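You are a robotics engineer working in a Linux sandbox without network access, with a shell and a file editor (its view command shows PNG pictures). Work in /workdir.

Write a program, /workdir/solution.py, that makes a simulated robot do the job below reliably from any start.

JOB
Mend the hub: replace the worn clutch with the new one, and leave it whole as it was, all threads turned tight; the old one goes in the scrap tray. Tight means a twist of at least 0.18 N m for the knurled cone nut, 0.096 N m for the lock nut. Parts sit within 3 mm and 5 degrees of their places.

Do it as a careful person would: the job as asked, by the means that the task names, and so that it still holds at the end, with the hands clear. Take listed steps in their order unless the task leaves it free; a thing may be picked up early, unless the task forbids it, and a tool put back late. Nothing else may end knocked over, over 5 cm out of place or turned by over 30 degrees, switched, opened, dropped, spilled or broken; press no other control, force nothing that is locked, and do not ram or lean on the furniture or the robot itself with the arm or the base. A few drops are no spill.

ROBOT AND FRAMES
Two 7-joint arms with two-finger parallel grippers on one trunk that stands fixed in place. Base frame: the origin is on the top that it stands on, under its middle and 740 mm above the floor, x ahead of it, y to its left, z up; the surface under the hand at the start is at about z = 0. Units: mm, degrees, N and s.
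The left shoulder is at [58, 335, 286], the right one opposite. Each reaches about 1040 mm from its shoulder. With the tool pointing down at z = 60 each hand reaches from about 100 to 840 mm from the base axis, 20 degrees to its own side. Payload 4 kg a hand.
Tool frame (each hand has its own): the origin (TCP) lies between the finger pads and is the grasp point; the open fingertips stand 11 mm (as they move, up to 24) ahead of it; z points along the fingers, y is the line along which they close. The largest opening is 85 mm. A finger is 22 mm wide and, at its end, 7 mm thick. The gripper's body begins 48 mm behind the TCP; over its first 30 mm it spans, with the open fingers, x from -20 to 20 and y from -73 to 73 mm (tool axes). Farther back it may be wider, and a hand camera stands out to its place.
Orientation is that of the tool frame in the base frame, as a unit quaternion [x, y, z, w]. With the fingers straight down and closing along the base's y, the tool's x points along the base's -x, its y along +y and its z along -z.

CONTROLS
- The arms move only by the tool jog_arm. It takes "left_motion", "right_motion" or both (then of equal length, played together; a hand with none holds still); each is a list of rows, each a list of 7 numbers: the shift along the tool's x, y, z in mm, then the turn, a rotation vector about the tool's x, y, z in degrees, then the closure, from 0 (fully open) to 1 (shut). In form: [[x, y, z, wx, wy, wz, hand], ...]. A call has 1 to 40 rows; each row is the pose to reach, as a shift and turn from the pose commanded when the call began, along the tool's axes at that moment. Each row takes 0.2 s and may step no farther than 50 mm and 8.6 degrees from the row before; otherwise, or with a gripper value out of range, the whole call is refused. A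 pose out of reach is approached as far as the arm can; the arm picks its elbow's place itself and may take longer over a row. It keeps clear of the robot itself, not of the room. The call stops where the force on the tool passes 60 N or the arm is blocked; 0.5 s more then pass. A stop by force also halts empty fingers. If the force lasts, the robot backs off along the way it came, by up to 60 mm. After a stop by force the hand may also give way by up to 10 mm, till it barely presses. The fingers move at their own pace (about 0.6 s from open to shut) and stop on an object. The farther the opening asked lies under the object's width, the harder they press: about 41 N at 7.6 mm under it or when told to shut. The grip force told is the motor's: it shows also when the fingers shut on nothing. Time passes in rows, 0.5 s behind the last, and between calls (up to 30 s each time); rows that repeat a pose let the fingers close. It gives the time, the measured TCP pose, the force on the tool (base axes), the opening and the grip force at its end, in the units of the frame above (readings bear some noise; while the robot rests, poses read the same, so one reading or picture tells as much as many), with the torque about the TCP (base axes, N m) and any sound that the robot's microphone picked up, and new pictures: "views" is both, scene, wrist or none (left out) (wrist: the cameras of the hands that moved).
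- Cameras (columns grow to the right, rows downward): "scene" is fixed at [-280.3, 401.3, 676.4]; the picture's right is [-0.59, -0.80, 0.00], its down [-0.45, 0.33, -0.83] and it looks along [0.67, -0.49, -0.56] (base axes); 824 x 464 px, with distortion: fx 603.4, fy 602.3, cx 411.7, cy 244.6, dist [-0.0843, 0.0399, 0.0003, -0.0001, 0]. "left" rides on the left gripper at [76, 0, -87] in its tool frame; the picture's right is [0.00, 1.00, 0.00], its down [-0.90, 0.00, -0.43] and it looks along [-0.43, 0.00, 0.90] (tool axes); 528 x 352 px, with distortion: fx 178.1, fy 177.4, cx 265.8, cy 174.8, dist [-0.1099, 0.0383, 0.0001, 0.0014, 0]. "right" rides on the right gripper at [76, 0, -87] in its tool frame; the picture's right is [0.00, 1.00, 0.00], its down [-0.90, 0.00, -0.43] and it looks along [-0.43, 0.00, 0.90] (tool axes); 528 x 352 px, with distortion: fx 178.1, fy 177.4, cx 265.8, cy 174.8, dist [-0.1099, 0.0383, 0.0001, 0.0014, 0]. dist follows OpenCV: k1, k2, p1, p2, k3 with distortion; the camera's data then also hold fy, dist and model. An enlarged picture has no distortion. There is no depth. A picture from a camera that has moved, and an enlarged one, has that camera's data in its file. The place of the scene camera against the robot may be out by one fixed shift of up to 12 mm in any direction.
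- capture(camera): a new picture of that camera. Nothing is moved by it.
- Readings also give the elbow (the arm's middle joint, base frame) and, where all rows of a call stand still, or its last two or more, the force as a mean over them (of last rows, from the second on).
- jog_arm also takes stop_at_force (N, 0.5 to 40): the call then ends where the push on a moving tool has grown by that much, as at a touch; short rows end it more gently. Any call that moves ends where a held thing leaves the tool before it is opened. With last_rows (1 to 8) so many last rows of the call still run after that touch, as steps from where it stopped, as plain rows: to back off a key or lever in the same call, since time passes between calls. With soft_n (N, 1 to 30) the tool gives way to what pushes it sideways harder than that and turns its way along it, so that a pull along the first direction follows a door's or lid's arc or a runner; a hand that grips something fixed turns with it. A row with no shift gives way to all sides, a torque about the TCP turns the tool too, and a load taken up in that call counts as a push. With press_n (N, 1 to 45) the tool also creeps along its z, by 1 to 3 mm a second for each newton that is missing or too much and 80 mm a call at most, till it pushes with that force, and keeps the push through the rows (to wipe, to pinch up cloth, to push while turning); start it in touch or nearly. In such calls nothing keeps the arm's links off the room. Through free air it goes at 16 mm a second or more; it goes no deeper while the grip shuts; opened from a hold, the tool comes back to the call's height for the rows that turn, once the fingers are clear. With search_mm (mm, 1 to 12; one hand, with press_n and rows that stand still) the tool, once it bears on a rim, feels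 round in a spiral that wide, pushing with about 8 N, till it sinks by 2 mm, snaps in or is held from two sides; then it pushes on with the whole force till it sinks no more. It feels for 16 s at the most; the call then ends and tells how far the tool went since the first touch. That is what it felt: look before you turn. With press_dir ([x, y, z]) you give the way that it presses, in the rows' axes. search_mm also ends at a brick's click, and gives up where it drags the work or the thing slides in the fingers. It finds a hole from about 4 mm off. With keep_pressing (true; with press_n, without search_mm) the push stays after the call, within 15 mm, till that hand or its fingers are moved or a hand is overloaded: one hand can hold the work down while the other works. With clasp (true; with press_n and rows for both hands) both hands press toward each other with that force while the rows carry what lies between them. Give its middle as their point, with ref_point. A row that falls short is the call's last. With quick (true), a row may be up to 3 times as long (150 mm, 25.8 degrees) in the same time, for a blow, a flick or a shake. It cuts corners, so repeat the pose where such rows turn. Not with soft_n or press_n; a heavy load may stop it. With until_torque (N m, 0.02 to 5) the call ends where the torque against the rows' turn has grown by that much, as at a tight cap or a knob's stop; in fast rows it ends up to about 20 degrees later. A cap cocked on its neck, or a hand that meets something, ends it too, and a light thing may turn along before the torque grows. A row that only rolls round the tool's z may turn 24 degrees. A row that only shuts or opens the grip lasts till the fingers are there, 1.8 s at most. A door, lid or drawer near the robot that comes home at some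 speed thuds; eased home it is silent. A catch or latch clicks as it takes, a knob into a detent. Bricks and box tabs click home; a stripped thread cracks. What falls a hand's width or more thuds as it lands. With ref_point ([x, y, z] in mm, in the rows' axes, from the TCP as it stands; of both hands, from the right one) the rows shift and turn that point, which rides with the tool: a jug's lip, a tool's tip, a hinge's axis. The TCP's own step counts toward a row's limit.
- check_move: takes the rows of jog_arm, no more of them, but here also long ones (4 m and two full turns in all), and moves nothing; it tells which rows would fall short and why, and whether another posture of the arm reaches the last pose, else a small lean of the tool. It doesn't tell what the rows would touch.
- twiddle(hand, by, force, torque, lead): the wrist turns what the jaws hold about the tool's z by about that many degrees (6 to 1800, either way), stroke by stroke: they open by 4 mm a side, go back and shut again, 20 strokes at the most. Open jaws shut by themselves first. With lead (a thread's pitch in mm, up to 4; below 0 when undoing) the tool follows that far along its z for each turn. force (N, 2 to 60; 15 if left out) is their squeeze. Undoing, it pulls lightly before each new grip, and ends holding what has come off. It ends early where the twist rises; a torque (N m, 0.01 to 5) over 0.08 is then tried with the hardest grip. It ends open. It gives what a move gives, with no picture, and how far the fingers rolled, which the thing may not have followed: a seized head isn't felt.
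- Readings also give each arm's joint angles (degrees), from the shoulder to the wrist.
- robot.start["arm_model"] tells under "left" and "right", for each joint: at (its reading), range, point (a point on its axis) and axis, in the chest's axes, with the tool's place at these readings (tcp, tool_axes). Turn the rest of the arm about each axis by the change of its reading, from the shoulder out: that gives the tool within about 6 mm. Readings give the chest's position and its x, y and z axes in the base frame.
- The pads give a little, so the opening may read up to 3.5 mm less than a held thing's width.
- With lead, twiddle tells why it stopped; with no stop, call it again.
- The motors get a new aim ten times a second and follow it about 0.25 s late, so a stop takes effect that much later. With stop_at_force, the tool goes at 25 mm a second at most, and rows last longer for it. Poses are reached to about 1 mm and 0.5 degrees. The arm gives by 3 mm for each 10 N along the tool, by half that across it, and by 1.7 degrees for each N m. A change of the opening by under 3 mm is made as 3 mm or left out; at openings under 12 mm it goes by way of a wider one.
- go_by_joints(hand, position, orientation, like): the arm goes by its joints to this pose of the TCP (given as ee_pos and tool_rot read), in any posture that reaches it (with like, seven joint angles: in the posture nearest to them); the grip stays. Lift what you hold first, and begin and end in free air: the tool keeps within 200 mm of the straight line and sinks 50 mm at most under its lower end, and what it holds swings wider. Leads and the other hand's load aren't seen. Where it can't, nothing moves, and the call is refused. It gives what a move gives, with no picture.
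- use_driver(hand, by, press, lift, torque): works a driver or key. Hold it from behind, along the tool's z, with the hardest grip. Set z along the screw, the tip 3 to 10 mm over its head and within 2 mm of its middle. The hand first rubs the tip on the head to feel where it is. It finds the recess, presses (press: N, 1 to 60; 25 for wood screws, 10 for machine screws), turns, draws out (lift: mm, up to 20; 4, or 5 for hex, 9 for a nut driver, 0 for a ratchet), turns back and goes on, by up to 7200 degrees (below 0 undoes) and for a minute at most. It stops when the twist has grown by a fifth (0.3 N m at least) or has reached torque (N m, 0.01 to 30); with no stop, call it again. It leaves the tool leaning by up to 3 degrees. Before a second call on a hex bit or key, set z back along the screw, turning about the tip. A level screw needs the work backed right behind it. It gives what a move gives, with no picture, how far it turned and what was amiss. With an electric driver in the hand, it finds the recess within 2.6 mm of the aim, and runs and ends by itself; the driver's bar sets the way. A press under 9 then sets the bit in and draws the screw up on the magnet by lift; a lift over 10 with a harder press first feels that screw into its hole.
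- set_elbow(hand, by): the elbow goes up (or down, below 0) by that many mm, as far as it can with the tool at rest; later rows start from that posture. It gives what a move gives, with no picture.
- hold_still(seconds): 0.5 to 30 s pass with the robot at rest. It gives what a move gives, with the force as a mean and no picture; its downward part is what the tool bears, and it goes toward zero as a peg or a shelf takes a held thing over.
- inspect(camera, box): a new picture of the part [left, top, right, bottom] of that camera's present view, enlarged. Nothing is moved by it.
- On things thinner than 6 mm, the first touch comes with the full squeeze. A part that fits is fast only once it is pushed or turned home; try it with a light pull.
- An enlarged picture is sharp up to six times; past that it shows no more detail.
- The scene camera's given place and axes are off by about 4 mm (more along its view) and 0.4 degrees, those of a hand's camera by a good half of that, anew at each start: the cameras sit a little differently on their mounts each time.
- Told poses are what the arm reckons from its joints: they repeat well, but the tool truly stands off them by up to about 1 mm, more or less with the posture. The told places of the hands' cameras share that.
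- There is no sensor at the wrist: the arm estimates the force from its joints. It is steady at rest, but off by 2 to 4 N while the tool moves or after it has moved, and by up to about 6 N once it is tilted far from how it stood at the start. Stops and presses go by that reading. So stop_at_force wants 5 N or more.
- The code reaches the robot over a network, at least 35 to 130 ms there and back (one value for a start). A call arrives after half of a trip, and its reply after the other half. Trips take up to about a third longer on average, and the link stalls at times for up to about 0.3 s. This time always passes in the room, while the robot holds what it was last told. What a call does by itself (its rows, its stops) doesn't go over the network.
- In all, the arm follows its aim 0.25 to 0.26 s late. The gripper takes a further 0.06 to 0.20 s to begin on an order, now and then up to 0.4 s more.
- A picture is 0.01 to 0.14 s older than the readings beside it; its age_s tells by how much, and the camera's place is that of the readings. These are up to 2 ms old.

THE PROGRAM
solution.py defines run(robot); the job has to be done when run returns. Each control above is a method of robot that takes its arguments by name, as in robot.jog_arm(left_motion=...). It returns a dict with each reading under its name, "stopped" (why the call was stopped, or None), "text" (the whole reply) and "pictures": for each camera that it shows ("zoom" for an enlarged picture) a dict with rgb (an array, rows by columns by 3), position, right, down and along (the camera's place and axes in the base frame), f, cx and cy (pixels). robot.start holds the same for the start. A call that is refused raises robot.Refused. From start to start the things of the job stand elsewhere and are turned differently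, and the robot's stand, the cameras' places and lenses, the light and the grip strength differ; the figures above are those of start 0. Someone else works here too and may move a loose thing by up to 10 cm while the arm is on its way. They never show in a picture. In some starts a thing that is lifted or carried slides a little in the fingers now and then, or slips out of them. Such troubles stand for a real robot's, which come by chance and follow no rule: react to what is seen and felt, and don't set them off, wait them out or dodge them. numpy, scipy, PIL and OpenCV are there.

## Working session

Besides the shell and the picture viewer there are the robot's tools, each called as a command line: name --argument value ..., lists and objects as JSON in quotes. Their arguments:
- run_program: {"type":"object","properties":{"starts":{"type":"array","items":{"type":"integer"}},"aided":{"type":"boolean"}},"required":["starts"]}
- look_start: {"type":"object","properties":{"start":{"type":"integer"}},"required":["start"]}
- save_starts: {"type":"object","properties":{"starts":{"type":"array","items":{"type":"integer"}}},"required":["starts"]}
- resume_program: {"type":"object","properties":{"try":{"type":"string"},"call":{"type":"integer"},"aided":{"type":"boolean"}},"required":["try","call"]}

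Start 0 reads:
t: 0.0
left_ee_pos: [421.2, 183.9, 379.1]
left_tool_rot: [0.001, 1.0, 0.0, 0.0]
left_force: [0.1, 0.0, 0.0]
left_torque: [0.0, 0.02, 0.0]
left_width: 85.1
left_grip_force: 0.1
left_joint angles: [-21.6, 19.4, -62.3, 80.3, 17.1, 90.4, 140.9]
left_elbow: [181.9, 388.0, 685.0]
right_ee_pos: [358.6, -112.5, 356.0]
right_tool_rot: [0.001, 1.0, 0.0, 0.0]
right_force: [-0.1, 0.0, 0.1]
right_torque: [0.01, -0.01, 0.01]
right_width: 85.1
right_grip_force: 0.1
right_joint angles: [17.9, 8.9, -21.4, 88.4, 3.3, 83.3, 140.5]
right_elbow: [122.1, -315.8, 702.0]
chest position: [-0.1, -0.2, 285.8]
chest axes: [[1.0, 0.0, 0.0], [0.0, 1.0, 0.0], [0.0, 0.0, 1.0]]
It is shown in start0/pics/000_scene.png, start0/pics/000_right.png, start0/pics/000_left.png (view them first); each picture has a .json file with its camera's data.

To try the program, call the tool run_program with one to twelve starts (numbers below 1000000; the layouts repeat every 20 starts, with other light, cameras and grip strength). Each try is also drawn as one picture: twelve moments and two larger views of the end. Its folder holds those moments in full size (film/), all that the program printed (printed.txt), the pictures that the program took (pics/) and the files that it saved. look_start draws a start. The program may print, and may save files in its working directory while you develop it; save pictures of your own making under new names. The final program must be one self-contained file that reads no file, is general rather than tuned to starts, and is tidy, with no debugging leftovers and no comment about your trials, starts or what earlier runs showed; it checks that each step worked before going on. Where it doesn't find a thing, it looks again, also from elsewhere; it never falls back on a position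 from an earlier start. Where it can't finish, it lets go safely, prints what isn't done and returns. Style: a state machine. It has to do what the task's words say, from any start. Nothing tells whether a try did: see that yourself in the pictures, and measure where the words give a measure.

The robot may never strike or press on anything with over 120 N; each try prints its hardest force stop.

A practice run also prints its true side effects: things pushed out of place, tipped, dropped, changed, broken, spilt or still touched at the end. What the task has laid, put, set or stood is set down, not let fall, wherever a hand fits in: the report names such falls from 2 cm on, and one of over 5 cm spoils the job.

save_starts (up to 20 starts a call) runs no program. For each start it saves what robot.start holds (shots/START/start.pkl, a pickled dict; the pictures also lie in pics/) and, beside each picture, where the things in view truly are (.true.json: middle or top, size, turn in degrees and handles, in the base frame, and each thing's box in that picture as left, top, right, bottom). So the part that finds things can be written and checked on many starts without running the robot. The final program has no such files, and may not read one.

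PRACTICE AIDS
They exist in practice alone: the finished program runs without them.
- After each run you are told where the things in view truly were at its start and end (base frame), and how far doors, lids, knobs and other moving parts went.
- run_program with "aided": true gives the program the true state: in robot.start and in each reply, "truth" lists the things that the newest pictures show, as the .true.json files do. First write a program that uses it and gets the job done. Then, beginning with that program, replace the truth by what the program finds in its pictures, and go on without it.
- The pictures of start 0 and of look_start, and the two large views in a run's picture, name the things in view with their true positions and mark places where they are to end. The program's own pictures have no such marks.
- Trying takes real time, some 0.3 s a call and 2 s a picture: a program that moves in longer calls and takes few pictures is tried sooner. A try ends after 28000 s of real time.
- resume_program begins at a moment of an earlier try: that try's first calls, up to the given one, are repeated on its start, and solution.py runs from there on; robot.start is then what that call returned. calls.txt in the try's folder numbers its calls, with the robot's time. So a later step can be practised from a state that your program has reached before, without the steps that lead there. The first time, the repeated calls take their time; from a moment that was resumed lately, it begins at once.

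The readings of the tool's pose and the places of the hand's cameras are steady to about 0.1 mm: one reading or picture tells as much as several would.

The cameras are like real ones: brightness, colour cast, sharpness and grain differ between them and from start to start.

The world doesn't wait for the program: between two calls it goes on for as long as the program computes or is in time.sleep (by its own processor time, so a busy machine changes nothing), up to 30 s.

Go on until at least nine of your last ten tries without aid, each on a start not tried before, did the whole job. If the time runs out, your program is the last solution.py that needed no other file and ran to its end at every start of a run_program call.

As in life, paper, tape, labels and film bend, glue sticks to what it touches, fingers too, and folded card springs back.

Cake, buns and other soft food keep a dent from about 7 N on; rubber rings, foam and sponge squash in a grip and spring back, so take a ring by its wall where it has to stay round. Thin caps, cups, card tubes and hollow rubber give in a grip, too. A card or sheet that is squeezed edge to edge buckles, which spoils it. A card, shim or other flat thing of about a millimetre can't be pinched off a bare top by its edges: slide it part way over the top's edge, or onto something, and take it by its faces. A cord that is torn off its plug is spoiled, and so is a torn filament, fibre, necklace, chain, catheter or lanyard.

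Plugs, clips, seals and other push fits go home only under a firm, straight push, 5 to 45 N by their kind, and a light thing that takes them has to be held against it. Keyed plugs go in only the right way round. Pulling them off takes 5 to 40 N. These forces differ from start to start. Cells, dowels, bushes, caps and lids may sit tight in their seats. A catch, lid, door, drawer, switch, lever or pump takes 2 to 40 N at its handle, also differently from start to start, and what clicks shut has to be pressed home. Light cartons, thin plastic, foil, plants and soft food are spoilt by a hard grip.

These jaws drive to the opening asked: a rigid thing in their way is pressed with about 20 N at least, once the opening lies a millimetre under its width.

```bash
cd /workdir; ls -laR . | head -50; cat start0/pics/*.json; nproc; free -g; python3 -V
```

```text
.:
total 16
drwxr-xr-x  4 agent agent 4096 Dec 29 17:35 .
drwxr-xr-x 22 root  root  4096 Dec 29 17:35 ..
drwxr-xr-x  2 agent agent 4096 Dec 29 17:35 pics
drwxr-xr-x  3 agent agent 4096 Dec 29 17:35 start0

./pics:
total 8
drwxr-xr-x 2 agent agent 4096 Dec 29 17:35 .
drwxr-xr-x 4 agent agent 4096 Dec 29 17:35 ..

./start0:
total 12
drwxr-xr-x 3 agent agent 4096 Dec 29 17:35 .
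drwxr-xr-x 4 agent agent 4096 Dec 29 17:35 ..
drwxr-xr-x 2 agent agent 4096 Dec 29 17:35 pics

./start0/pics:
total 1220
drwxr-xr-x 2 agent agent   4096 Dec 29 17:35 .
drwxr-xr-x 3 agent agent   4096 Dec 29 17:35 ..
-rw-r--r-- 1 agent agent    270 Jan  1  1970 000_left.json
-rw-r--r-- 1 agent agent 258163 Jan  1  1970 000_left.png
-rw-r--r-- 1 agent agent    269 Jan  1  1970 000_right.json
-rw-r--r-- 1 agent agent 303802 Jan  1  1970 000_right.png
-rw-r--r-- 1 agent agent    276 Jan  1  1970 000_scene.json
-rw-r--r-- 1 agent agent 658249 Jan  1  1970 000_scene.png
{"position": [344.9, 183.2, 466.8], "right": [-0.0003, 1.0, 0.0004], "down": [0.9027, 0.0001, 0.4303], "along": [0.4303, 0.0005, -0.9027], "f": 178.1, "cx": 265.8, "cy": 174.8, "fy": 177.4, "dist": [-0.1099, 0.0383, 0.0001, 0.0014, 0], "model": "radial", "age_s": 0.025}{"position": [282.5, -113.1, 442.6], "right": [-0.0002, 1.0, 0.0005], "down": [0.9027, -0.0, 0.4303], "along": [0.4303, 0.0006, -0.9027], "f": 178.1, "cx": 265.8, "cy": 174.8, "fy": 177.4, "dist": [-0.1099, 0.0383, 0.0001, 0.0014, 0], "model": "radial", "age_s": 0.055}{"position": [-280.3, 401.3, 676.4], "right": [-0.5939, -0.8046, 0.0], "down": [-0.4482, 0.3308, -0.8305], "along": [0.6682, -0.4932, -0.5571], "f": 603.4, "cx": 411.7, "cy": 244.6, "fy": 602.3, "dist": [-0.0843, 0.0399, 0.0003, -0.0001, 0], "model": "radial", "age_s": 0.025}2
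               total        used        free      shared  buff/cache   available
Mem:               3           0           3           0           0           3
Swap:              0           0           0
Python 3.13.15
```

View /workdir/start0/pics/000_scene.png

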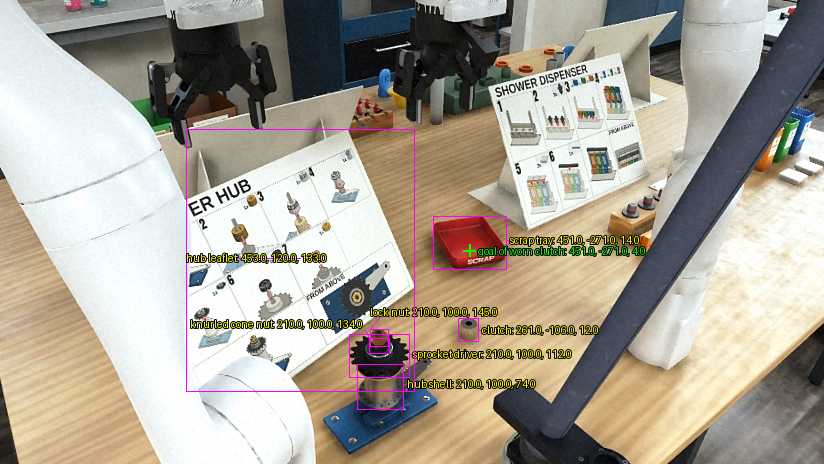

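View /workdir/start0/pics/000_right.png

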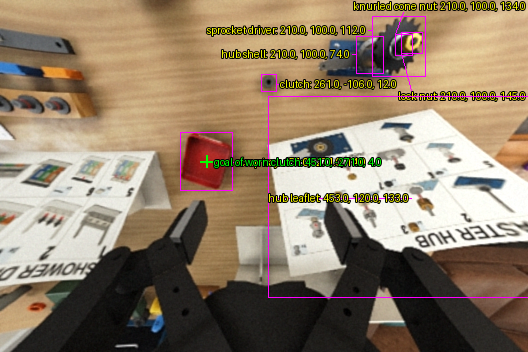

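View /workdir/start0/pics/000_left.png

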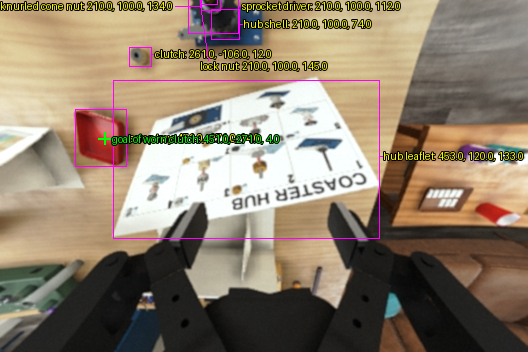

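save_starts --starts '[0,1,2,3,4,5,6,7,8,9,10,11,12,13,14,15,16,17,18,19]'

```text
shots/0: start.pkl, pics/000_scene.true.json, pics/000_right.true.json, pics/000_left.true.json
shots/1: start.pkl, pics/000_scene.true.json, pics/000_right.true.json, pics/000_left.true.json
shots/2: start.pkl, pics/000_scene.true.json, pics/000_right.true.json, pics/000_left.true.json
shots/3: start.pkl, pics/000_scene.true.json, pics/000_right.true.json, pics/000_left.true.json
shots/4: start.pkl, pics/000_scene.true.json, pics/000_right.true.json, pics/000_left.true.json
shots/5: start.pkl, pics/000_scene.true.json, pics/000_right.true.json, pics/000_left.true.json
shots/6: start.pkl, pics/000_scene.true.json, pics/000_right.true.json, pics/000_left.true.json
shots/7: start.pkl, pics/000_scene.true.json, pics/000_right.true.json, pics/000_left.true.json
shots/8: start.pkl, pics/000_scene.true.json, pics/000_right.true.json, pics/000_left.true.json
shots/9: start.pkl, pics/000_scene.true.json, pics/000_right.true.json, pics/000_left.true.json
shots/10: start.pkl, pics/000_scene.true.json, pics/000_right.true.json, pics/000_left.true.json
shots/11: start.pkl, pics/000_scene.true.json, pics/000_right.true.json, pics/000_left.true.json
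shots/12: start.pkl, pics/000_scene.true.json, pics/000_right.true.json, pics/000_left.true.json
shots/13: start.pkl, pics/000_scene.true.json, pics/000_right.true.json, pics/000_left.true.json
shots/14: start.pkl, pics/000_scene.true.json, pics/000_right.true.json, pics/000_left.true.json
shots/15: start.pkl, pics/000_scene.true.json, pics/000_right.true.json, pics/000_left.true.json
shots/16: start.pkl, pics/000_scene.true.json, pics/000_right.true.json, pics/000_left.true.json
shots/17: start.pkl, pics/000_scene.true.json, pics/000_right.true.json, pics/000_left.true.json
shots/18: start.pkl, pics/000_scene.true.json, pics/000_right.true.json, pics/000_left.true.json
shots/19: start.pkl, pics/000_scene.true.json, pics/000_right.true.json, pics/000_left.true.json
```

```bash
cd /workdir; ls shots/0 shots/0/pics; cat shots/0/pics/000_scene.true.json; echo; python3 -c "
import pickle,pprint
s=pickle.load(open('shots/0/start.pkl','rb'))
for k,v in s.items():
    if k=='pictures':
        for c,p in v.items(): print(c,{a:(b if a!='rgb' else b.shape) for a,b in p.items()})
    else: print(k,':',v)
"
```

```text
shots/0:
pics
start.pkl

shots/0/pics:
000_left.json
000_left.png
000_left.true.json
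000_right.json
000_right.png
000_right.true.json
000_scene.json
000_scene.png
000_scene.true.json
{"time_s": 0.0, "things": [{"name": "clutch", "centre": [261.0, -106.0, 12.0], "size": [33.0, 31.0, 24.0], "yaw": -33.0, "tilt": 0, "foot_top_z": [0.0, 24.0], "box": [458, 318, 478, 341]}, {"name": "hub shell", "centre": [210.0, 100.0, 74.0], "size": [61.0, 61.0, 74.0], "yaw": -90.0, "tilt": 0, "foot_top_z": [37.0, 111.0], "box": [357, 364, 403, 409]}, {"name": "sprocket driver", "centre": [210.0, 100.0, 112.0], "size": [76.0, 76.0, 32.0], "yaw": -90.0, "tilt": 0, "foot_top_z": [96.0, 128.0], "box": [349, 334, 409, 377]}, {"name": "knurled cone nut", "centre": [210.0, 100.0, 134.0], "size": [26.0, 25.0, 12.0], "yaw": -90.0, "tilt": 0, "foot_top_z": [128.0, 140.0], "box": [369, 338, 389, 353]}, {"name": "lock nut", "centre": [210.0, 100.0, 145.0], "size": [19.0, 22.0, 10.0], "yaw": -90.0, "tilt": 0, "foot_top_z": [140.0, 150.0], "box": [370, 329, 388, 346]}, {"name": "scrap tray", "top": [451.0, -271.0, 4.0], "size": [104.0, 124.0], "yaw": -110.0}, {"name": "hub leaflet", "centre": [453.0, 120.0, 133.0], "size": [420.0, 193.0, 265.0], "yaw": -77.0, "tilt": 0, "foot_top_z": [0.0, 265.0], "box": [186, 129, 414, 391]}, {"name": "scrap tray", "centre": [451.0, -271.0, 14.0], "size": [110.0, 130.0, 28.0], "yaw": -110.0, "tilt": 0, "foot_top_z": [0.0, 28.0], "box": [433, 216, 506, 269]}]}
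stopped : None
text : t: 0.0
left_ee_pos: [421.2, 183.9, 379.1]
left_tool_rot: [0.001, 1.0, 0.0, 0.0]
left_force: [0.1, 0.0, 0.0]
left_torque: [0.0, 0.02, 0.0]
left_width: 85.1
left_grip_force: 0.1
left_joint angles: [-21.6, 19.4, -62.3, 80.3, 17.1, 90.4, 140.9]
left_elbow: [181.9, 388.0, 685.0]
right_ee_pos: [358.6, -112.5, 356.0]
right_tool_rot: [0.001, 1.0, 0.0, 0.0]
right_force: [-0.1, 0.0, 0.1]
right_torque: [0.01, -0.01, 0.01]
right_width: 85.1
right_grip_force: 0.1
right_joint angles: [17.9, 8.9, -21.4, 88.4, 3.3, 83.3, 140.5]
right_elbow: [122.1, -315.8, 702.0]
chest position: [-0.1, -0.2, 285.8]
chest axes: [[1.0, 0.0, 0.0], [0.0, 1.0, 0.0], [0.0, 0.0, 1.0]]
t : 0.0
left_ee_pos : [421.2, 183.9, 379.1]
left_tool_rot : [0.001, 1.0, 0.0, 0.0]
left_force : [0.1, 0.0, 0.0]
left_torque : [0.0, 0.02, 0.0]
left_width : 85.1
left_grip_force : 0.1
left_joint angles : [-21.6, 19.4, -62.3, 80.3, 17.1, 90.4, 140.9]
left_elbow : [181.9, 388.0, 685.0]
right_ee_pos : [358.6, -112.5, 356.0]
right_tool_rot : [0.001, 1.0, 0.0, 0.0]
right_force : [-0.1, 0.0, 0.1]
right_torque : [0.01, -0.01, 0.01]
right_width : 85.1
right_grip_force : 0.1
right_joint angles : [17.9, 8.9, -21.4, 88.4, 3.3, 83.3, 140.5]
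right_elbow : [122.1, -315.8, 702.0]
chest position : [-0.1, -0.2, 285.8]
chest axes : [[1.0, 0.0, 0.0], [0.0, 1.0, 0.0], [0.0, 0.0, 1.0]]
scene {'position': array([-280.3,  401.3,  676.4]), 'right': array([-0.5939, -0.8046,  0.    ]), 'down': array([-0.4482,  0.3308, -0.8305]), 'along': array([ 0.6682, -0.4932, -0.5571]), 'f': 603.4, 'cx': 411.7, 'cy': 244.6, 'fy': 602.3, 'dist': array([-0.0843,  0.0399,  0.0003, -0.0001,  0.    ]), 'model': 'radial', 'age_s': 0.025, 'rgb': (464, 824, 3)}
right {'position': array([ 282.5, -113.1,  442.6]), 'right': array([-2.e-04,  1.e+00,  5.e-04]), 'down': array([ 0.9027, -0.    ,  0.4303]), 'along': array([ 4.303e-01,  6.000e-04, -9.027e-01]), 'f': 178.1, 'cx': 265.8, 'cy': 174.8, 'fy': 177.4, 'dist': array([-1.099e-01,  3.830e-02,  1.000e-04,  1.400e-03,  0.000e+00]), 'model': 'radial', 'age_s': 0.055, 'rgb': (352, 528, 3)}
left {'position': array([344.9, 183.2, 466.8]), 'right': array([-3.e-04,  1.e+00,  4.e-04]), 'down': array([9.027e-01, 1.000e-04, 4.303e-01]), 'along': array([ 4.303e-01,  5.000e-04, -9.027e-01]), 'f': 178.1, 'cx': 265.8, 'cy': 174.8, 'fy': 177.4, 'dist': array([-1.099e-01,  3.830e-02,  1.000e-04,  1.400e-03,  0.000e+00]), 'model': 'radial', 'age_s': 0.025, 'rgb': (352, 528, 3)}
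arm_model : {'left': {'at': [-21.6, 19.4, -62.34, 80.28, 17.11, 90.43, 140.85], 'range': [[-175.0, 175.0], [-126.0, 126.0], [-175.0, 175.0], [2.0, 145.0], [-175.0, 175.0], [-117.0, 117.0], [-175.0, 175.0]], 'point': [[60.0, 330.0, -128.3], [58.0, 335.0, 0.0], [120.6, 366.6, 198.5], [181.8, 387.7, 398.8], [339.4, 251.2, 402.2], [421.3, 184.1, 402.9], [421.2, 184.0, 235.5]], 'axis': [[0.0, 0.0, -1.0], [-0.3681, 0.9298, 0.0], [0.3088, 0.1223, 0.9432], [0.6059, 0.7391, -0.2942], [0.7748, -0.6322, 0.0073], [0.6322, 0.7748, 0.0], [-0.0002, 0.0002, -1.0]], 'slides': [False, False, False, False, False, False, False], 'tcp': [421.2, 184.0, 93.4], 'tool_axes': [[-1.0, 0.0012, 0.0002], [0.0012, 1.0, 0.0002], [-0.0002, 0.0002, -1.0]]}, 'right': {'at': [17.87, 8.94, -21.4, 88.43, 3.25, 83.25, 140.52], 'range': [[-175.0, 175.0], [-126.0, 126.0], [-175.0, 175.0], [2.0, 145.0], [-175.0, 175.0], [-117.0, 117.0], [-175.0, 175.0]], 'point': [[60.0, -330.0, -128.3], [61.6, -335.1, 0.0], [94.7, -331.2, 207.9], [121.8, -316.2, 416.0], [277.7, -179.8, 391.9], [358.9, -112.9, 379.5], [358.7, -112.7, 212.0]], 'axis': [[0.0, 0.0, 1.0], [-0.3069, 0.9517, 0.0], [-0.1479, -0.0477, -0.9879], [-0.6288, 0.7755, 0.0567], [-0.7672, -0.6306, 0.1175], [-0.6349, 0.7726, 0.0004], [0.0002, -0.0003, 1.0]], 'slides': [False, False, False, False, False, False, False], 'tcp': [358.7, -112.6, 70.0], 'tool_axes': [[-1.0, 0.0012, 0.0002], [0.0012, 1.0, 0.0003], [-0.0002, 0.0003, -1.0]]}}
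```

```bash
cd /workdir; python3 -c "
import json,glob,pickle
for i in range(20):
    d={}
    for f in glob.glob(f'shots/{i}/pics/*.true.json'):
        j=json.load(open(f))
        if isinstance(j,dict): j=j.get('things',j)
        for t in j:
            d[t['name']]=t
    s=pickle.load(open(f'shots/{i}/start.pkl','rb'))
    print(i, s['left_ee_pos'], s['right_ee_pos'], s['pictures']['scene']['position'])
    for k,t in d.items(): print('    ',k,{a:b for a,b in t.items() if a not in('name','box')})
" | head -80
```

```text
0 [421.2, 183.9, 379.1] [358.6, -112.5, 356.0] [-280.3  401.3  676.4]
     clutch {'centre': [261.0, -106.0, 12.0], 'size': [33.0, 31.0, 24.0], 'yaw': -33.0, 'tilt': 0, 'foot_top_z': [0.0, 24.0]}
     hub shell {'centre': [210.0, 100.0, 74.0], 'size': [61.0, 61.0, 74.0], 'yaw': -90.0, 'tilt': 0, 'foot_top_z': [37.0, 111.0]}
     sprocket driver {'centre': [210.0, 100.0, 112.0], 'size': [76.0, 76.0, 32.0], 'yaw': -90.0, 'tilt': 0, 'foot_top_z': [96.0, 128.0]}
     knurled cone nut {'centre': [210.0, 100.0, 134.0], 'size': [26.0, 25.0, 12.0], 'yaw': -90.0, 'tilt': 0, 'foot_top_z': [128.0, 140.0]}
     lock nut {'centre': [210.0, 100.0, 145.0], 'size': [19.0, 22.0, 10.0], 'yaw': -90.0, 'tilt': 0, 'foot_top_z': [140.0, 150.0]}
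     scrap tray {'centre': [451.0, -271.0, 14.0], 'size': [110.0, 130.0, 28.0], 'yaw': -110.0, 'tilt': 0, 'foot_top_z': [0.0, 28.0]}
     hub leaflet {'centre': [453.0, 120.0, 133.0], 'size': [420.0, 193.0, 265.0], 'yaw': -77.0, 'tilt': 0, 'foot_top_z': [0.0, 265.0]}
1 [366.4, 84.6, 391.1] [399.4, -227.9, 354.7] [-307.9  354.6  784.9]
     clutch {'centre': [307.0, 105.0, 12.0], 'size': [33.0, 31.0, 24.0], 'yaw': 135.0, 'tilt': 0, 'foot_top_z': [0.0, 24.0]}
     hub shell {'centre': [210.0, 50.0, 74.0], 'size': [61.0, 61.0, 74.0], 'yaw': -90.0, 'tilt': 0, 'foot_top_z': [37.0, 111.0]}
     sprocket driver {'centre': [210.0, 50.0, 112.0], 'size': [76.0, 76.0, 32.0], 'yaw': -90.0, 'tilt': 0, 'foot_top_z': [96.0, 128.0]}
     knurled cone nut {'centre': [210.0, 50.0, 134.0], 'size': [26.0, 25.0, 12.0], 'yaw': -90.0, 'tilt': 0, 'foot_top_z': [128.0, 140.0]}
     lock nut {'centre': [210.0, 50.0, 145.0], 'size': [19.0, 22.0, 10.0], 'yaw': -90.0, 'tilt': 0, 'foot_top_z': [140.0, 150.0]}
     scrap tray {'centre': [306.0, -294.0, 14.0], 'size': [110.0, 130.0, 28.0], 'yaw': -73.0, 'tilt': 0, 'foot_top_z': [0.0, 28.0]}
     hub leaflet {'centre': [495.0, 135.0, 133.0], 'size': [420.0, 193.0, 265.0], 'yaw': -82.0, 'tilt': 0, 'foot_top_z': [0.0, 265.0]}
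2 [330.4, 179.9, 393.4] [368.1, -79.4, 371.5] [-184.9 -682.5 1153.1]
     clutch {'centre': [114.0, -71.0, 12.0], 'size': [33.0, 31.0, 24.0], 'yaw': 21.0, 'tilt': 0, 'foot_top_z': [0.0, 24.0]}
     hub shell {'centre': [160.0, 100.0, 74.0], 'size': [61.0, 61.0, 74.0], 'yaw': -90.0, 'tilt': 0, 'foot_top_z': [37.0, 111.0]}
     sprocket driver {'centre': [160.0, 100.0, 112.0], 'size': [76.0, 76.0, 32.0], 'yaw': -90.0, 'tilt': 0, 'foot_top_z': [96.0, 128.0]}
     knurled cone nut {'centre': [160.0, 100.0, 134.0], 'size': [26.0, 25.0, 12.0], 'yaw': -90.0, 'tilt': 0, 'foot_top_z': [128.0, 140.0]}
     lock nut {'centre': [160.0, 100.0, 145.0], 'size': [19.0, 22.0, 10.0], 'yaw': -90.0, 'tilt': 0, 'foot_top_z': [140.0, 150.0]}
     scrap tray {'centre': [330.0, -256.0, 14.0], 'size': [110.0, 130.0, 28.0], 'yaw': -105.0, 'tilt': 0, 'foot_top_z': [0.0, 28.0]}
     hub leaflet {'centre': [451.0, 248.0, 133.0], 'size': [420.0, 193.0, 265.0], 'yaw': -72.0, 'tilt': 0, 'foot_top_z': [0.0, 265.0]}
3 [309.7, 213.7, 440.7] [365.5, -89.4, 347.3] [-183.8 -605.8 1095.3]
     clutch {'centre': [342.0, 27.0, 12.0], 'size': [33.0, 31.0, 24.0], 'yaw': -126.0, 'tilt': 0, 'foot_top_z': [0.0, 24.0]}
     hub shell {'centre': [210.0, 100.0, 74.0], 'size': [61.0, 61.0, 74.0], 'yaw': -90.0, 'tilt': 0, 'foot_top_z': [37.0, 111.0]}
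     sprocket driver {'centre': [210.0, 100.0, 112.0], 'size': [76.0, 76.0, 32.0], 'yaw': -90.0, 'tilt': 0, 'foot_top_z': [96.0, 128.0]}
     knurled cone nut {'centre': [210.0, 100.0, 134.0], 'size': [26.0, 25.0, 12.0], 'yaw': -90.0, 'tilt': 0, 'foot_top_z': [128.0, 140.0]}
     lock nut {'centre': [210.0, 100.0, 145.0], 'size': [19.0, 22.0, 10.0], 'yaw': -90.0, 'tilt': 0, 'foot_top_z': [140.0, 150.0]}
     scrap tray {'centre': [317.0, -136.0, 14.0], 'size': [110.0, 130.0, 28.0], 'yaw': -105.0, 'tilt': 0, 'foot_top_z': [0.0, 28.0]}
     hub leaflet {'centre': [518.0, 206.0, 133.0], 'size': [420.0, 193.0, 265.0], 'yaw': -79.0, 'tilt': 0, 'foot_top_z': [0.0, 265.0]}
4 [309.7, 212.8, 397.8] [455.1, -66.7, 412.3] [-312.7 -545.3  630.2]
     clutch {'centre': [3.0, 120.0, 12.0], 'size': [33.0, 31.0, 24.0], 'yaw': 82.0, 'tilt': 0, 'foot_top_z': [0.0, 24.0]}
     hub shell {'centre': [110.0, 100.0, 74.0], 'size': [61.0, 61.0, 74.0], 'yaw': -90.0, 'tilt': 0, 'foot_top_z': [37.0, 111.0]}
     sprocket driver {'centre': [110.0, 100.0, 112.0], 'size': [76.0, 76.0, 32.0], 'yaw': -90.0, 'tilt': 0, 'foot_top_z': [96.0, 128.0]}
     knurled cone nut {'centre': [110.0, 100.0, 134.0], 'size': [26.0, 25.0, 12.0], 'yaw': -90.0, 'tilt': 0, 'foot_top_z': [128.0, 140.0]}
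     lock nut {'centre': [110.0, 100.0, 145.0], 'size': [19.0, 22.0, 10.0], 'yaw': -90.0, 'tilt': 0, 'foot_top_z': [140.0, 150.0]}
     scrap tray {'top': [243.0, -248.0, 4.0], 'size': [104.0, 124.0], 'yaw': -93.0}
     hub leaflet {'centre': [407.0, 98.0, 133.0], 'size': [420.0, 193.0, 265.0], 'yaw': -90.0, 'tilt': 0, 'foot_top_z': [0.0, 265.0]}
     game leaflet {'centre': [676.0, 0.0, 133.0], 'size': [420.0, 193.0, 265.0], 'yaw': 90.0, 'tilt': 0, 'foot_top_z': [0.0, 265.0]}
5 [412.2, 204.2, 379.2] [352.2, -132.6, 400.2] [-269.3 -564.3 1105.9]
     clutch {'centre': [99.0, -25.0, 12.0], 'size': [33.0, 31.0, 24.0], 'yaw': -141.0, 'tilt': 0, 'foot_top_z': [0.0, 24.0]}
     hub shell {'centre': [210.0, 50.0, 74.0], 'size': [61.0, 61.0, 74.0], 'yaw': -90.0, 'tilt': 0, 'foot_top_z': [37.0, 111.0]}
     sprocket driver {'centre': [210.0, 50.0, 112.0], 'size': [76.0, 76.0, 32.0], 'yaw': -90.0, 'tilt': 0, 'foot_top_z': [96.0, 128.0]}
     knurled cone nut {'centre': [210.0, 50.0, 134.0], 'size': [26.0, 25.0, 12.0], 'yaw': -90.0, 'tilt': 0, 'foot_top_z': [128.0, 140.0]}
     lock nut {'centre': [210.0, 50.0, 145.0], 'size': [19.0, 22.0, 10.0], 'yaw': -90.0, 'tilt': 0, 'foot_top_z': [140.0, 150.0]}
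     scrap tray {'centre': [214.0, -164.0, 14.0], 'size': [110.0, 130.0, 28.0], 'yaw': 119.0, 'tilt': 0, 'foot_top_z': [0.0, 28.0]}
     hub leaflet {'centre': [467.0, 143.0, 133.0], 'size': [420.0, 193.0, 265.0], 'yaw': -84.0, 'tilt': 0, 'foot_top_z': [0.0, 265.0]}
6 [475.2, 263.3, 355.6] [350.4, -134.1, 408.3] [ -69.3  -57.9 1017. ]
     clutch {'centre': [368.0, 107.0, 12.0], 'size': [33.0, 31.0, 24.0], 'yaw': 12.0, 'tilt': 0, 'foot_top_z': [0.0, 24.0]}
     hub shell {'centre': [210.0, 100.0, 74.0], 'size': [61.0, 61.0, 74.0], 'yaw': -90.0, 'tilt': 0, 'foot_top_z': [37.0, 111.0]}
     sprocket driver {'centre': [210.0, 100.0, 112.0], 'size': [76.0, 76.0, 32.0], 'yaw': -90.0, 'tilt': 0, 'foot_top_z': [96.0, 128.0]}
     knurled cone nut {'centre': [210.0, 100.0, 134.0], 'size': [26.0, 25.0, 12.0], 'yaw': -90.0, 'tilt': 0, 'foot_top_z': [128.0, 140.0]}
     lock nut {'centre': [210.0, 100.0, 145.0], 'size': [19.0, 22.0, 10.0], 'yaw': -90.0, 'tilt': 0, 'foot_top_z': [140.0, 150.0]}
     scrap tray {'centre': [430.0, -234.0, 14.0], 'size': [110.0, 130.0, 28.0], 'yaw': -61.0, 'tilt': 0, 'foot_top_z': [0.0, 28.0]}
     hub leaflet {'centre': [547.0, 157.0, 133.0], 'size': [420.0, 193.0, 265.0], 'yaw': -86.0, 'tilt': 0, 'foot_top_z': [0.0, 265.0]}
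7 [412.2, 204.6, 345.7] [359.9, -109.3, 398.4] [979.1 225.4 800.7]
     clutch {'centre': [425.0, 210.0, 12.0], 'size': [33.0, 31.0, 24.0], 'yaw': -174.0, 'tilt': 0, 'foot_top_z': [0.0, 24.0]}
     hub shell {'centre': [450.0, 90.0, 74.0], 'size': [61.0, 61.0, 74.0], 'yaw': -180.0, 'tilt': 0, 'foot_top_z': [37.0, 111.0]}
     sprocket driver {'centre': [450.0, 90.0, 112.0], 'size': [76.0, 76.0, 32.0], 'yaw': -180.0, 'tilt': 0, 'foot_top_z': [96.0, 128.0]}
     knurled cone nut {'centre': [450.0, 90.0, 134.0], 'size': [26.0, 25.0, 12.0], 'yaw': -180.0, 'tilt': 0, 'foot_top_z': [128.0, 140.0]}
     lock nut {'centre': [450.0, 90.0, 145.0], 'size': [19.0, 22.0, 10.0], 'yaw': -180.0, 'tilt': 0, 'foot_top_z': [140.0, 150.0]}
     scrap tray {'top': [100.0, -127.0, 4.0], 'size': [104.0, 124.0], 'yaw': 172.0}
     hub leaflet {'centre': [533.0, -178.0, 133.0], 'size': [420.0, 193.0, 265.0], 'yaw': 173.0, 'tilt': 0, 'foot_top_z': [0.0, 265.0]}
8 [454.1, 402.1, 354.0] [375.7, -13.8, 314.5] [-212.8  265.5 1364.7]
     clutch {'centre': [256.0, -4.0, 12.0], 'size': [33.0, 31.0, 24.0], 'yaw': 178.0, 'tilt': 0, 'foot_top_z': [0.0, 24.0]}
     hub shell {'centre': [160.0, 150.0, 74.0], 'size': [61.0, 61.0, 74.0], 'yaw': -90.0, 'tilt': 0, 'foot_top_z': [37.0, 111.0]}
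     sprocket driver {'centre': [160.0, 150.0, 112.0], 'size': [76.0, 76.0, 32.0], 'yaw': -90.0, 'tilt': 0, 'foot_top_z': [96.0, 128.0]}
     knurled cone nut {'centre': [160.0, 150.0, 134.0], 'size': [26.0, 25.0, 12.0], 'yaw': -90.0, 'tilt': 0, 'foot_top_z': [128.0, 140.0]}
     lock nut {'centre': [160.0, 150.0, 145.0], 'size': [19.0, 22.0, 10.0], 'yaw': -90.0, 'tilt': 0, 'foot_top_z': [140.0, 150.0]}
     scrap tray {'centre': [396.0, -165.0, 14.0], 'size': [110.0, 130.0, 28.0], 'yaw': -129.0, 'tilt': 0, 'foot_top_z': [0.0, 28.0]}
     hub leaflet {'centre': [431.0, 242.0, 133.0], 'size': [420.0, 193.0, 265.0], 'yaw': -93.0, 'tilt': 0, 'foot_top_z': [0.0, 265.0]}
     game leaflet {'centre': [726.0, 50.0, 133.0], 'size': [420.0, 193.0, 265.0], 'yaw': 90.0, 'tilt': 0, 'foot_top_z': [0.0, 265.0]}
9 [400.5, 226.2, 387.2] [368.2, -79.2, 365.4] [-269.5 -338.3  889.5]
     clutch {'centre': [223.0, -26.0, 12.0], 'size': [33.0, 31.0, 24.0], 'yaw': 132.0, 'tilt': 0, 'foot_top_z': [0.0, 24.0]}
     hub shell {'centre': [210.0, 100.0, 74.0], 'size': [61.0, 61.0, 74.0], 'yaw': -90.0, 'tilt': 0, 'foot_top_z': [37.0, 111.0]}
     sprocket driver {'centre': [210.0, 100.0, 112.0], 'size': [76.0, 76.0, 32.0], 'yaw': -90.0, 'tilt': 0, 'foot_top_z': [96.0, 128.0]}
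     knurled cone nut {'centre': [210.0, 100.0, 134.0], 'size': [26.0, 25.0, 12.0], 'yaw': -90.0, 'tilt': 0, 'foot_top_z': [128.0, 140.0]}
     lock nut {'centre': [210.0, 100.0, 145.0], 'size': [19.0, 22.0, 10.0], 'yaw': -90.0, 'tilt': 0, 'foot_top_z': [140.0, 150.0]}Exception ignored on flushing sys.stdout:
BrokenPipeError: [Errno 32] Broken pipe
```

```bash
cd /workdir; python3 -c "
import json,glob,pickle
for i in range(20):
    d={}
    for f in glob.glob(f'shots/{i}/pics/*.true.json'):
        j=json.load(open(f))['things']
        for t in j:
            d[t['name']]=t
    s=pickle.load(open(f'shots/{i}/start.pkl','rb'))
    print(i, 'L',s['left_ee_pos'], 'R',s['right_ee_pos'], 'cam',s['pictures']['scene']['position'], 'chest', s['chest position'], s['arm_model']['left']['point'][1], s['left_tool_rot'], s['right_tool_rot'])
    print('      ', '; '.join(f'{k} {t.get(\"centre\",t.get(\"top\"))[:2]} y{t[\"yaw\"]}' for k,t in d.items() if k not in ('sprocket driver','knurled cone nut','lock nut')))
"
python3 -c "
from PIL import Image
import pickle
for g in range(0,20,4):
    W=Image.new('RGB',(824*2,464*2))
    for k in range(4):
        s=pickle.load(open(f'shots/{g+k}/start.pkl','rb'))
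        W.paste(Image.fromarray(s['pictures']['scene']['rgb']),((k%2)*824,(k//2)*464))
    W.save(f'pics/scene_{g}.png')
"
```

```text
0 L [421.2, 183.9, 379.1] R [358.6, -112.5, 356.0] cam [-280.3  401.3  676.4] chest [-0.1, -0.2, 285.8] [58.0, 335.0, 0.0] [0.001, 1.0, 0.0, 0.0] [0.001, 1.0, 0.0, 0.0]
       clutch [261.0, -106.0] y-33.0; hub shell [210.0, 100.0] y-90.0; scrap tray [451.0, -271.0] y-110.0; hub leaflet [453.0, 120.0] y-77.0
1 L [366.4, 84.6, 391.1] R [399.4, -227.9, 354.7] cam [-307.9  354.6  784.9] chest [-0.0, -0.0, 285.8] [62.1, 334.9, 0.0] [0.0, 1.0, 0.0, 0.0] [0.0, 1.0, 0.002, 0.001]
       clutch [307.0, 105.0] y135.0; hub shell [210.0, 50.0] y-90.0; scrap tray [306.0, -294.0] y-73.0; hub leaflet [495.0, 135.0] y-82.0
2 L [330.4, 179.9, 393.4] R [368.1, -79.4, 371.5] cam [-184.9 -682.5 1153.1] chest [0.1, -0.1, 285.8] [62.3, 334.9, 0.0] [0.0, 1.0, 0.0, 0.0] [0.0, 1.0, 0.0, 0.0]
       clutch [114.0, -71.0] y21.0; hub shell [160.0, 100.0] y-90.0; scrap tray [330.0, -256.0] y-105.0; hub leaflet [451.0, 248.0] y-72.0
3 L [309.7, 213.7, 440.7] R [365.5, -89.4, 347.3] cam [-183.8 -605.8 1095.3] chest [0.1, -0.1, 285.9] [64.9, 332.3, 0.0] [0.0, 1.0, 0.0, 0.0] [0.001, 1.0, 0.0, 0.001]
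       clutch [342.0, 27.0] y-126.0; hub shell [210.0, 100.0] y-90.0; scrap tray [317.0, -136.0] y-105.0; hub leaflet [518.0, 206.0] y-79.0
4 L [309.7, 212.8, 397.8] R [455.1, -66.7, 412.3] cam [-312.7 -545.3  630.2] chest [-0.1, 0.0, 285.9] [64.0, 333.6, 0.0] [0.0, 1.0, 0.0, -0.001] [0.0, 1.0, 0.001, 0.001]
       clutch [3.0, 120.0] y82.0; hub shell [110.0, 100.0] y-90.0; scrap tray [243.0, -248.0] y-93.0; hub leaflet [407.0, 98.0] y-90.0; game leaflet [676.0, 0.0] y90.0
5 L [412.2, 204.2, 379.2] R [352.2, -132.6, 400.2] cam [-269.3 -564.3 1105.9] chest [-0.1, 0.1, 286.0] [58.7, 335.2, 0.0] [0.0, 1.0, 0.0, 0.001] [0.0, 1.0, 0.0, 0.0]
       clutch [99.0, -25.0] y-141.0; hub shell [210.0, 50.0] y-90.0; scrap tray [214.0, -164.0] y119.0; hub leaflet [467.0, 143.0] y-84.0
6 L [475.2, 263.3, 355.6] R [350.4, -134.1, 408.3] cam [ -69.3  -57.9 1017. ] chest [-0.1, -0.0, 285.8] [57.1, 334.5, 0.0] [0.0, 1.0, 0.0, 0.0] [-0.001, 1.0, 0.0, 0.001]
       clutch [368.0, 107.0] y12.0; hub shell [210.0, 100.0] y-90.0; scrap tray [430.0, -234.0] y-61.0; hub leaflet [547.0, 157.0] y-86.0
7 L [412.2, 204.6, 345.7] R [359.9, -109.3, 398.4] cam [979.1 225.4 800.7] chest [-0.0, -0.0, 285.8] [57.1, 334.5, 0.0] [-0.001, 1.0, 0.0, 0.001] [0.0, 1.0, -0.001, 0.0]
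       clutch [425.0, 210.0] y-174.0; hub shell [450.0, 90.0] y-180.0; scrap tray [100.0, -127.0] y172.0; hub leaflet [533.0, -178.0] y173.0
8 L [454.1, 402.1, 354.0] R [375.7, -13.8, 314.5] cam [-212.8  265.5 1364.7] chest [0.2, -0.0, 285.8] [63.1, 334.4, 0.0] [-0.001, 1.0, 0.0, 0.0] [0.0, 1.0, 0.0, 0.0]
       clutch [256.0, -4.0] y178.0; hub shell [160.0, 150.0] y-90.0; scrap tray [396.0, -165.0] y-129.0; hub leaflet [431.0, 242.0] y-93.0; game leaflet [726.0, 50.0] y90.0
9 L [400.5, 226.2, 387.2] R [368.2, -79.2, 365.4] cam [-269.5 -338.3  889.5] chest [0.1, 0.0, 285.7] [57.0, 334.5, 0.0] [-0.001, 1.0, 0.0, 0.0] [0.0, 1.0, 0.001, 0.001]
       clutch [223.0, -26.0] y132.0; hub shell [210.0, 100.0] y-90.0; scrap tray [258.0, -286.0] y-81.0; hub leaflet [464.0, 97.0] y-108.0
10 L [361.5, 104.1, 422.1] R [462.6, -285.6, 363.8] cam [-321.  -824.   903.1] chest [-0.0, -0.0, 285.8] [63.3, 334.2, 0.0] [0.0, 1.0, 0.001, 0.0] [0.0, 1.0, 0.0, 0.001]
       clutch [292.0, 28.0] y-37.0; hub shell [210.0, 0.0] y-90.0; scrap tray [334.0, -187.0] y108.0; hub leaflet [475.0, 141.0] y-89.0
11 L [332.5, 176.2, 424.1] R [365.4, -89.3, 370.8] cam [-316.8  621.6 1148.8] chest [-0.1, 0.0, 285.7] [62.5, 334.8, 0.0] [0.0, 1.0, 0.0, 0.0] [0.002, 1.0, 0.001, 0.0]
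       clutch [166.0, -62.0] y-140.0; hub shell [160.0, 100.0] y-90.0; scrap tray [201.0, -252.0] y-81.0; hub leaflet [438.0, 129.0] y-99.0
12 L [359.5, 111.9, 387.3] R [400.4, -226.3, 395.3] cam [-318.9 -593.4  760.7] chest [0.1, 0.0, 285.8] [61.6, 335.1, 0.0] [0.0, 1.0, 0.0, 0.0] [0.001, 1.0, 0.0, 0.001]
       clutch [299.0, 56.0] y139.0; hub shell [210.0, 50.0] y-90.0; scrap tray [322.0, -371.0] y-54.0; hub leaflet [490.0, 29.0] y-104.0
13 L [374.4, 266.8, 354.2] R [375.0, -28.3, 408.6] cam [1026.9  461.7  716.1] chest [0.0, -0.1, 285.8] [65.0, 327.9, 0.0] [0.0, 1.0, 0.0, 0.0] [0.002, 1.0, 0.001, 0.0]
       clutch [160.0, 36.0] y-157.0; hub shell [450.0, 90.0] y180.0; scrap tray [295.0, 216.0] y-15.0; hub leaflet [543.0, -152.0] y-171.0
14 L [362.7, 100.3, 348.2] R [335.7, -168.9, 431.4] cam [-180.2  490.2  812.1] chest [0.1, 0.0, 285.8] [62.0, 335.0, 0.0] [0.0, 1.0, 0.0, 0.0] [-0.001, 1.0, 0.0, 0.0]
       clutch [203.0, -168.0] y0.0; hub shell [210.0, 50.0] y-90.0; scrap tray [450.0, -242.0] y-80.0; hub leaflet [430.0, 201.0] y-91.0
15 L [454.8, 68.9, 369.7] R [324.7, -189.2, 422.6] cam [-219.9 -383.3  815.9] chest [-0.1, 0.2, 285.6] [62.1, 335.0, 0.0] [0.0, 1.0, 0.0, 0.0] [0.0, 1.0, 0.0, -0.001]
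       clutch [235.0, -133.0] y54.0; hub shell [210.0, 0.0] y-90.0; scrap tray [387.0, -244.0] y-63.0; hub leaflet [415.0, 75.0] y-99.0
16 L [314.5, 205.0, 426.8] R [363.4, -94.1, 375.8] cam [-114.9 -464.2  848.8] chest [0.1, 0.0, 285.7] [64.8, 332.4, 0.0] [0.001, 1.0, -0.001, -0.001] [0.0, 1.0, 0.0, 0.0]
       clutch [367.0, -132.0] y-48.0; hub shell [210.0, 100.0] y-90.0; scrap tray [368.0, -232.0] y-90.0; hub leaflet [530.0, 73.0] y-85.0
17 L [329.4, 182.6, 381.3] R [368.4, -74.1, 392.3] cam [-303.7 -527.7  772.7] chest [-0.1, 0.0, 285.8] [62.2, 334.9, 0.0] [0.0, 1.0, 0.0, 0.0] [0.001, 1.0, 0.001, 0.0]
       clutch [90.0, -49.0] y13.0; hub shell [160.0, 100.0] y-90.0; scrap tray [290.0, -284.0] y-83.0; hub leaflet [439.0, 225.0] y-89.0
18 L [330.1, 180.5, 442.6] R [357.8, -116.4, 398.4] cam [-189.1 -584.2  773.3] chest [-0.1, -0.0, 285.8] [62.6, 334.7, 0.0] [0.0, 1.0, 0.0, 0.0] [0.0, 1.0, 0.0, 0.0]
       clutch [119.0, 84.0] y-4.0; hub shell [210.0, 100.0] y-90.0; scrap tray [320.0, -299.0] y-76.0; hub leaflet [423.0, 297.0] y-89.0
19 L [392.2, 488.6, 408.0] R [376.1, -15.2, 345.5] cam [ -38.4 -479.4  879.3] chest [-0.2, 0.1, 285.6] [59.7, 335.4, 0.0] [0.0, 1.0, 0.0, 0.0] [0.001, 1.0, 0.0, -0.001]
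       clutch [275.0, 36.0] y-159.0; hub shell [160.0, 150.0] y-90.0; scrap tray [242.0, -174.0] y-80.0; hub leaflet [426.0, 311.0] y-74.0
```

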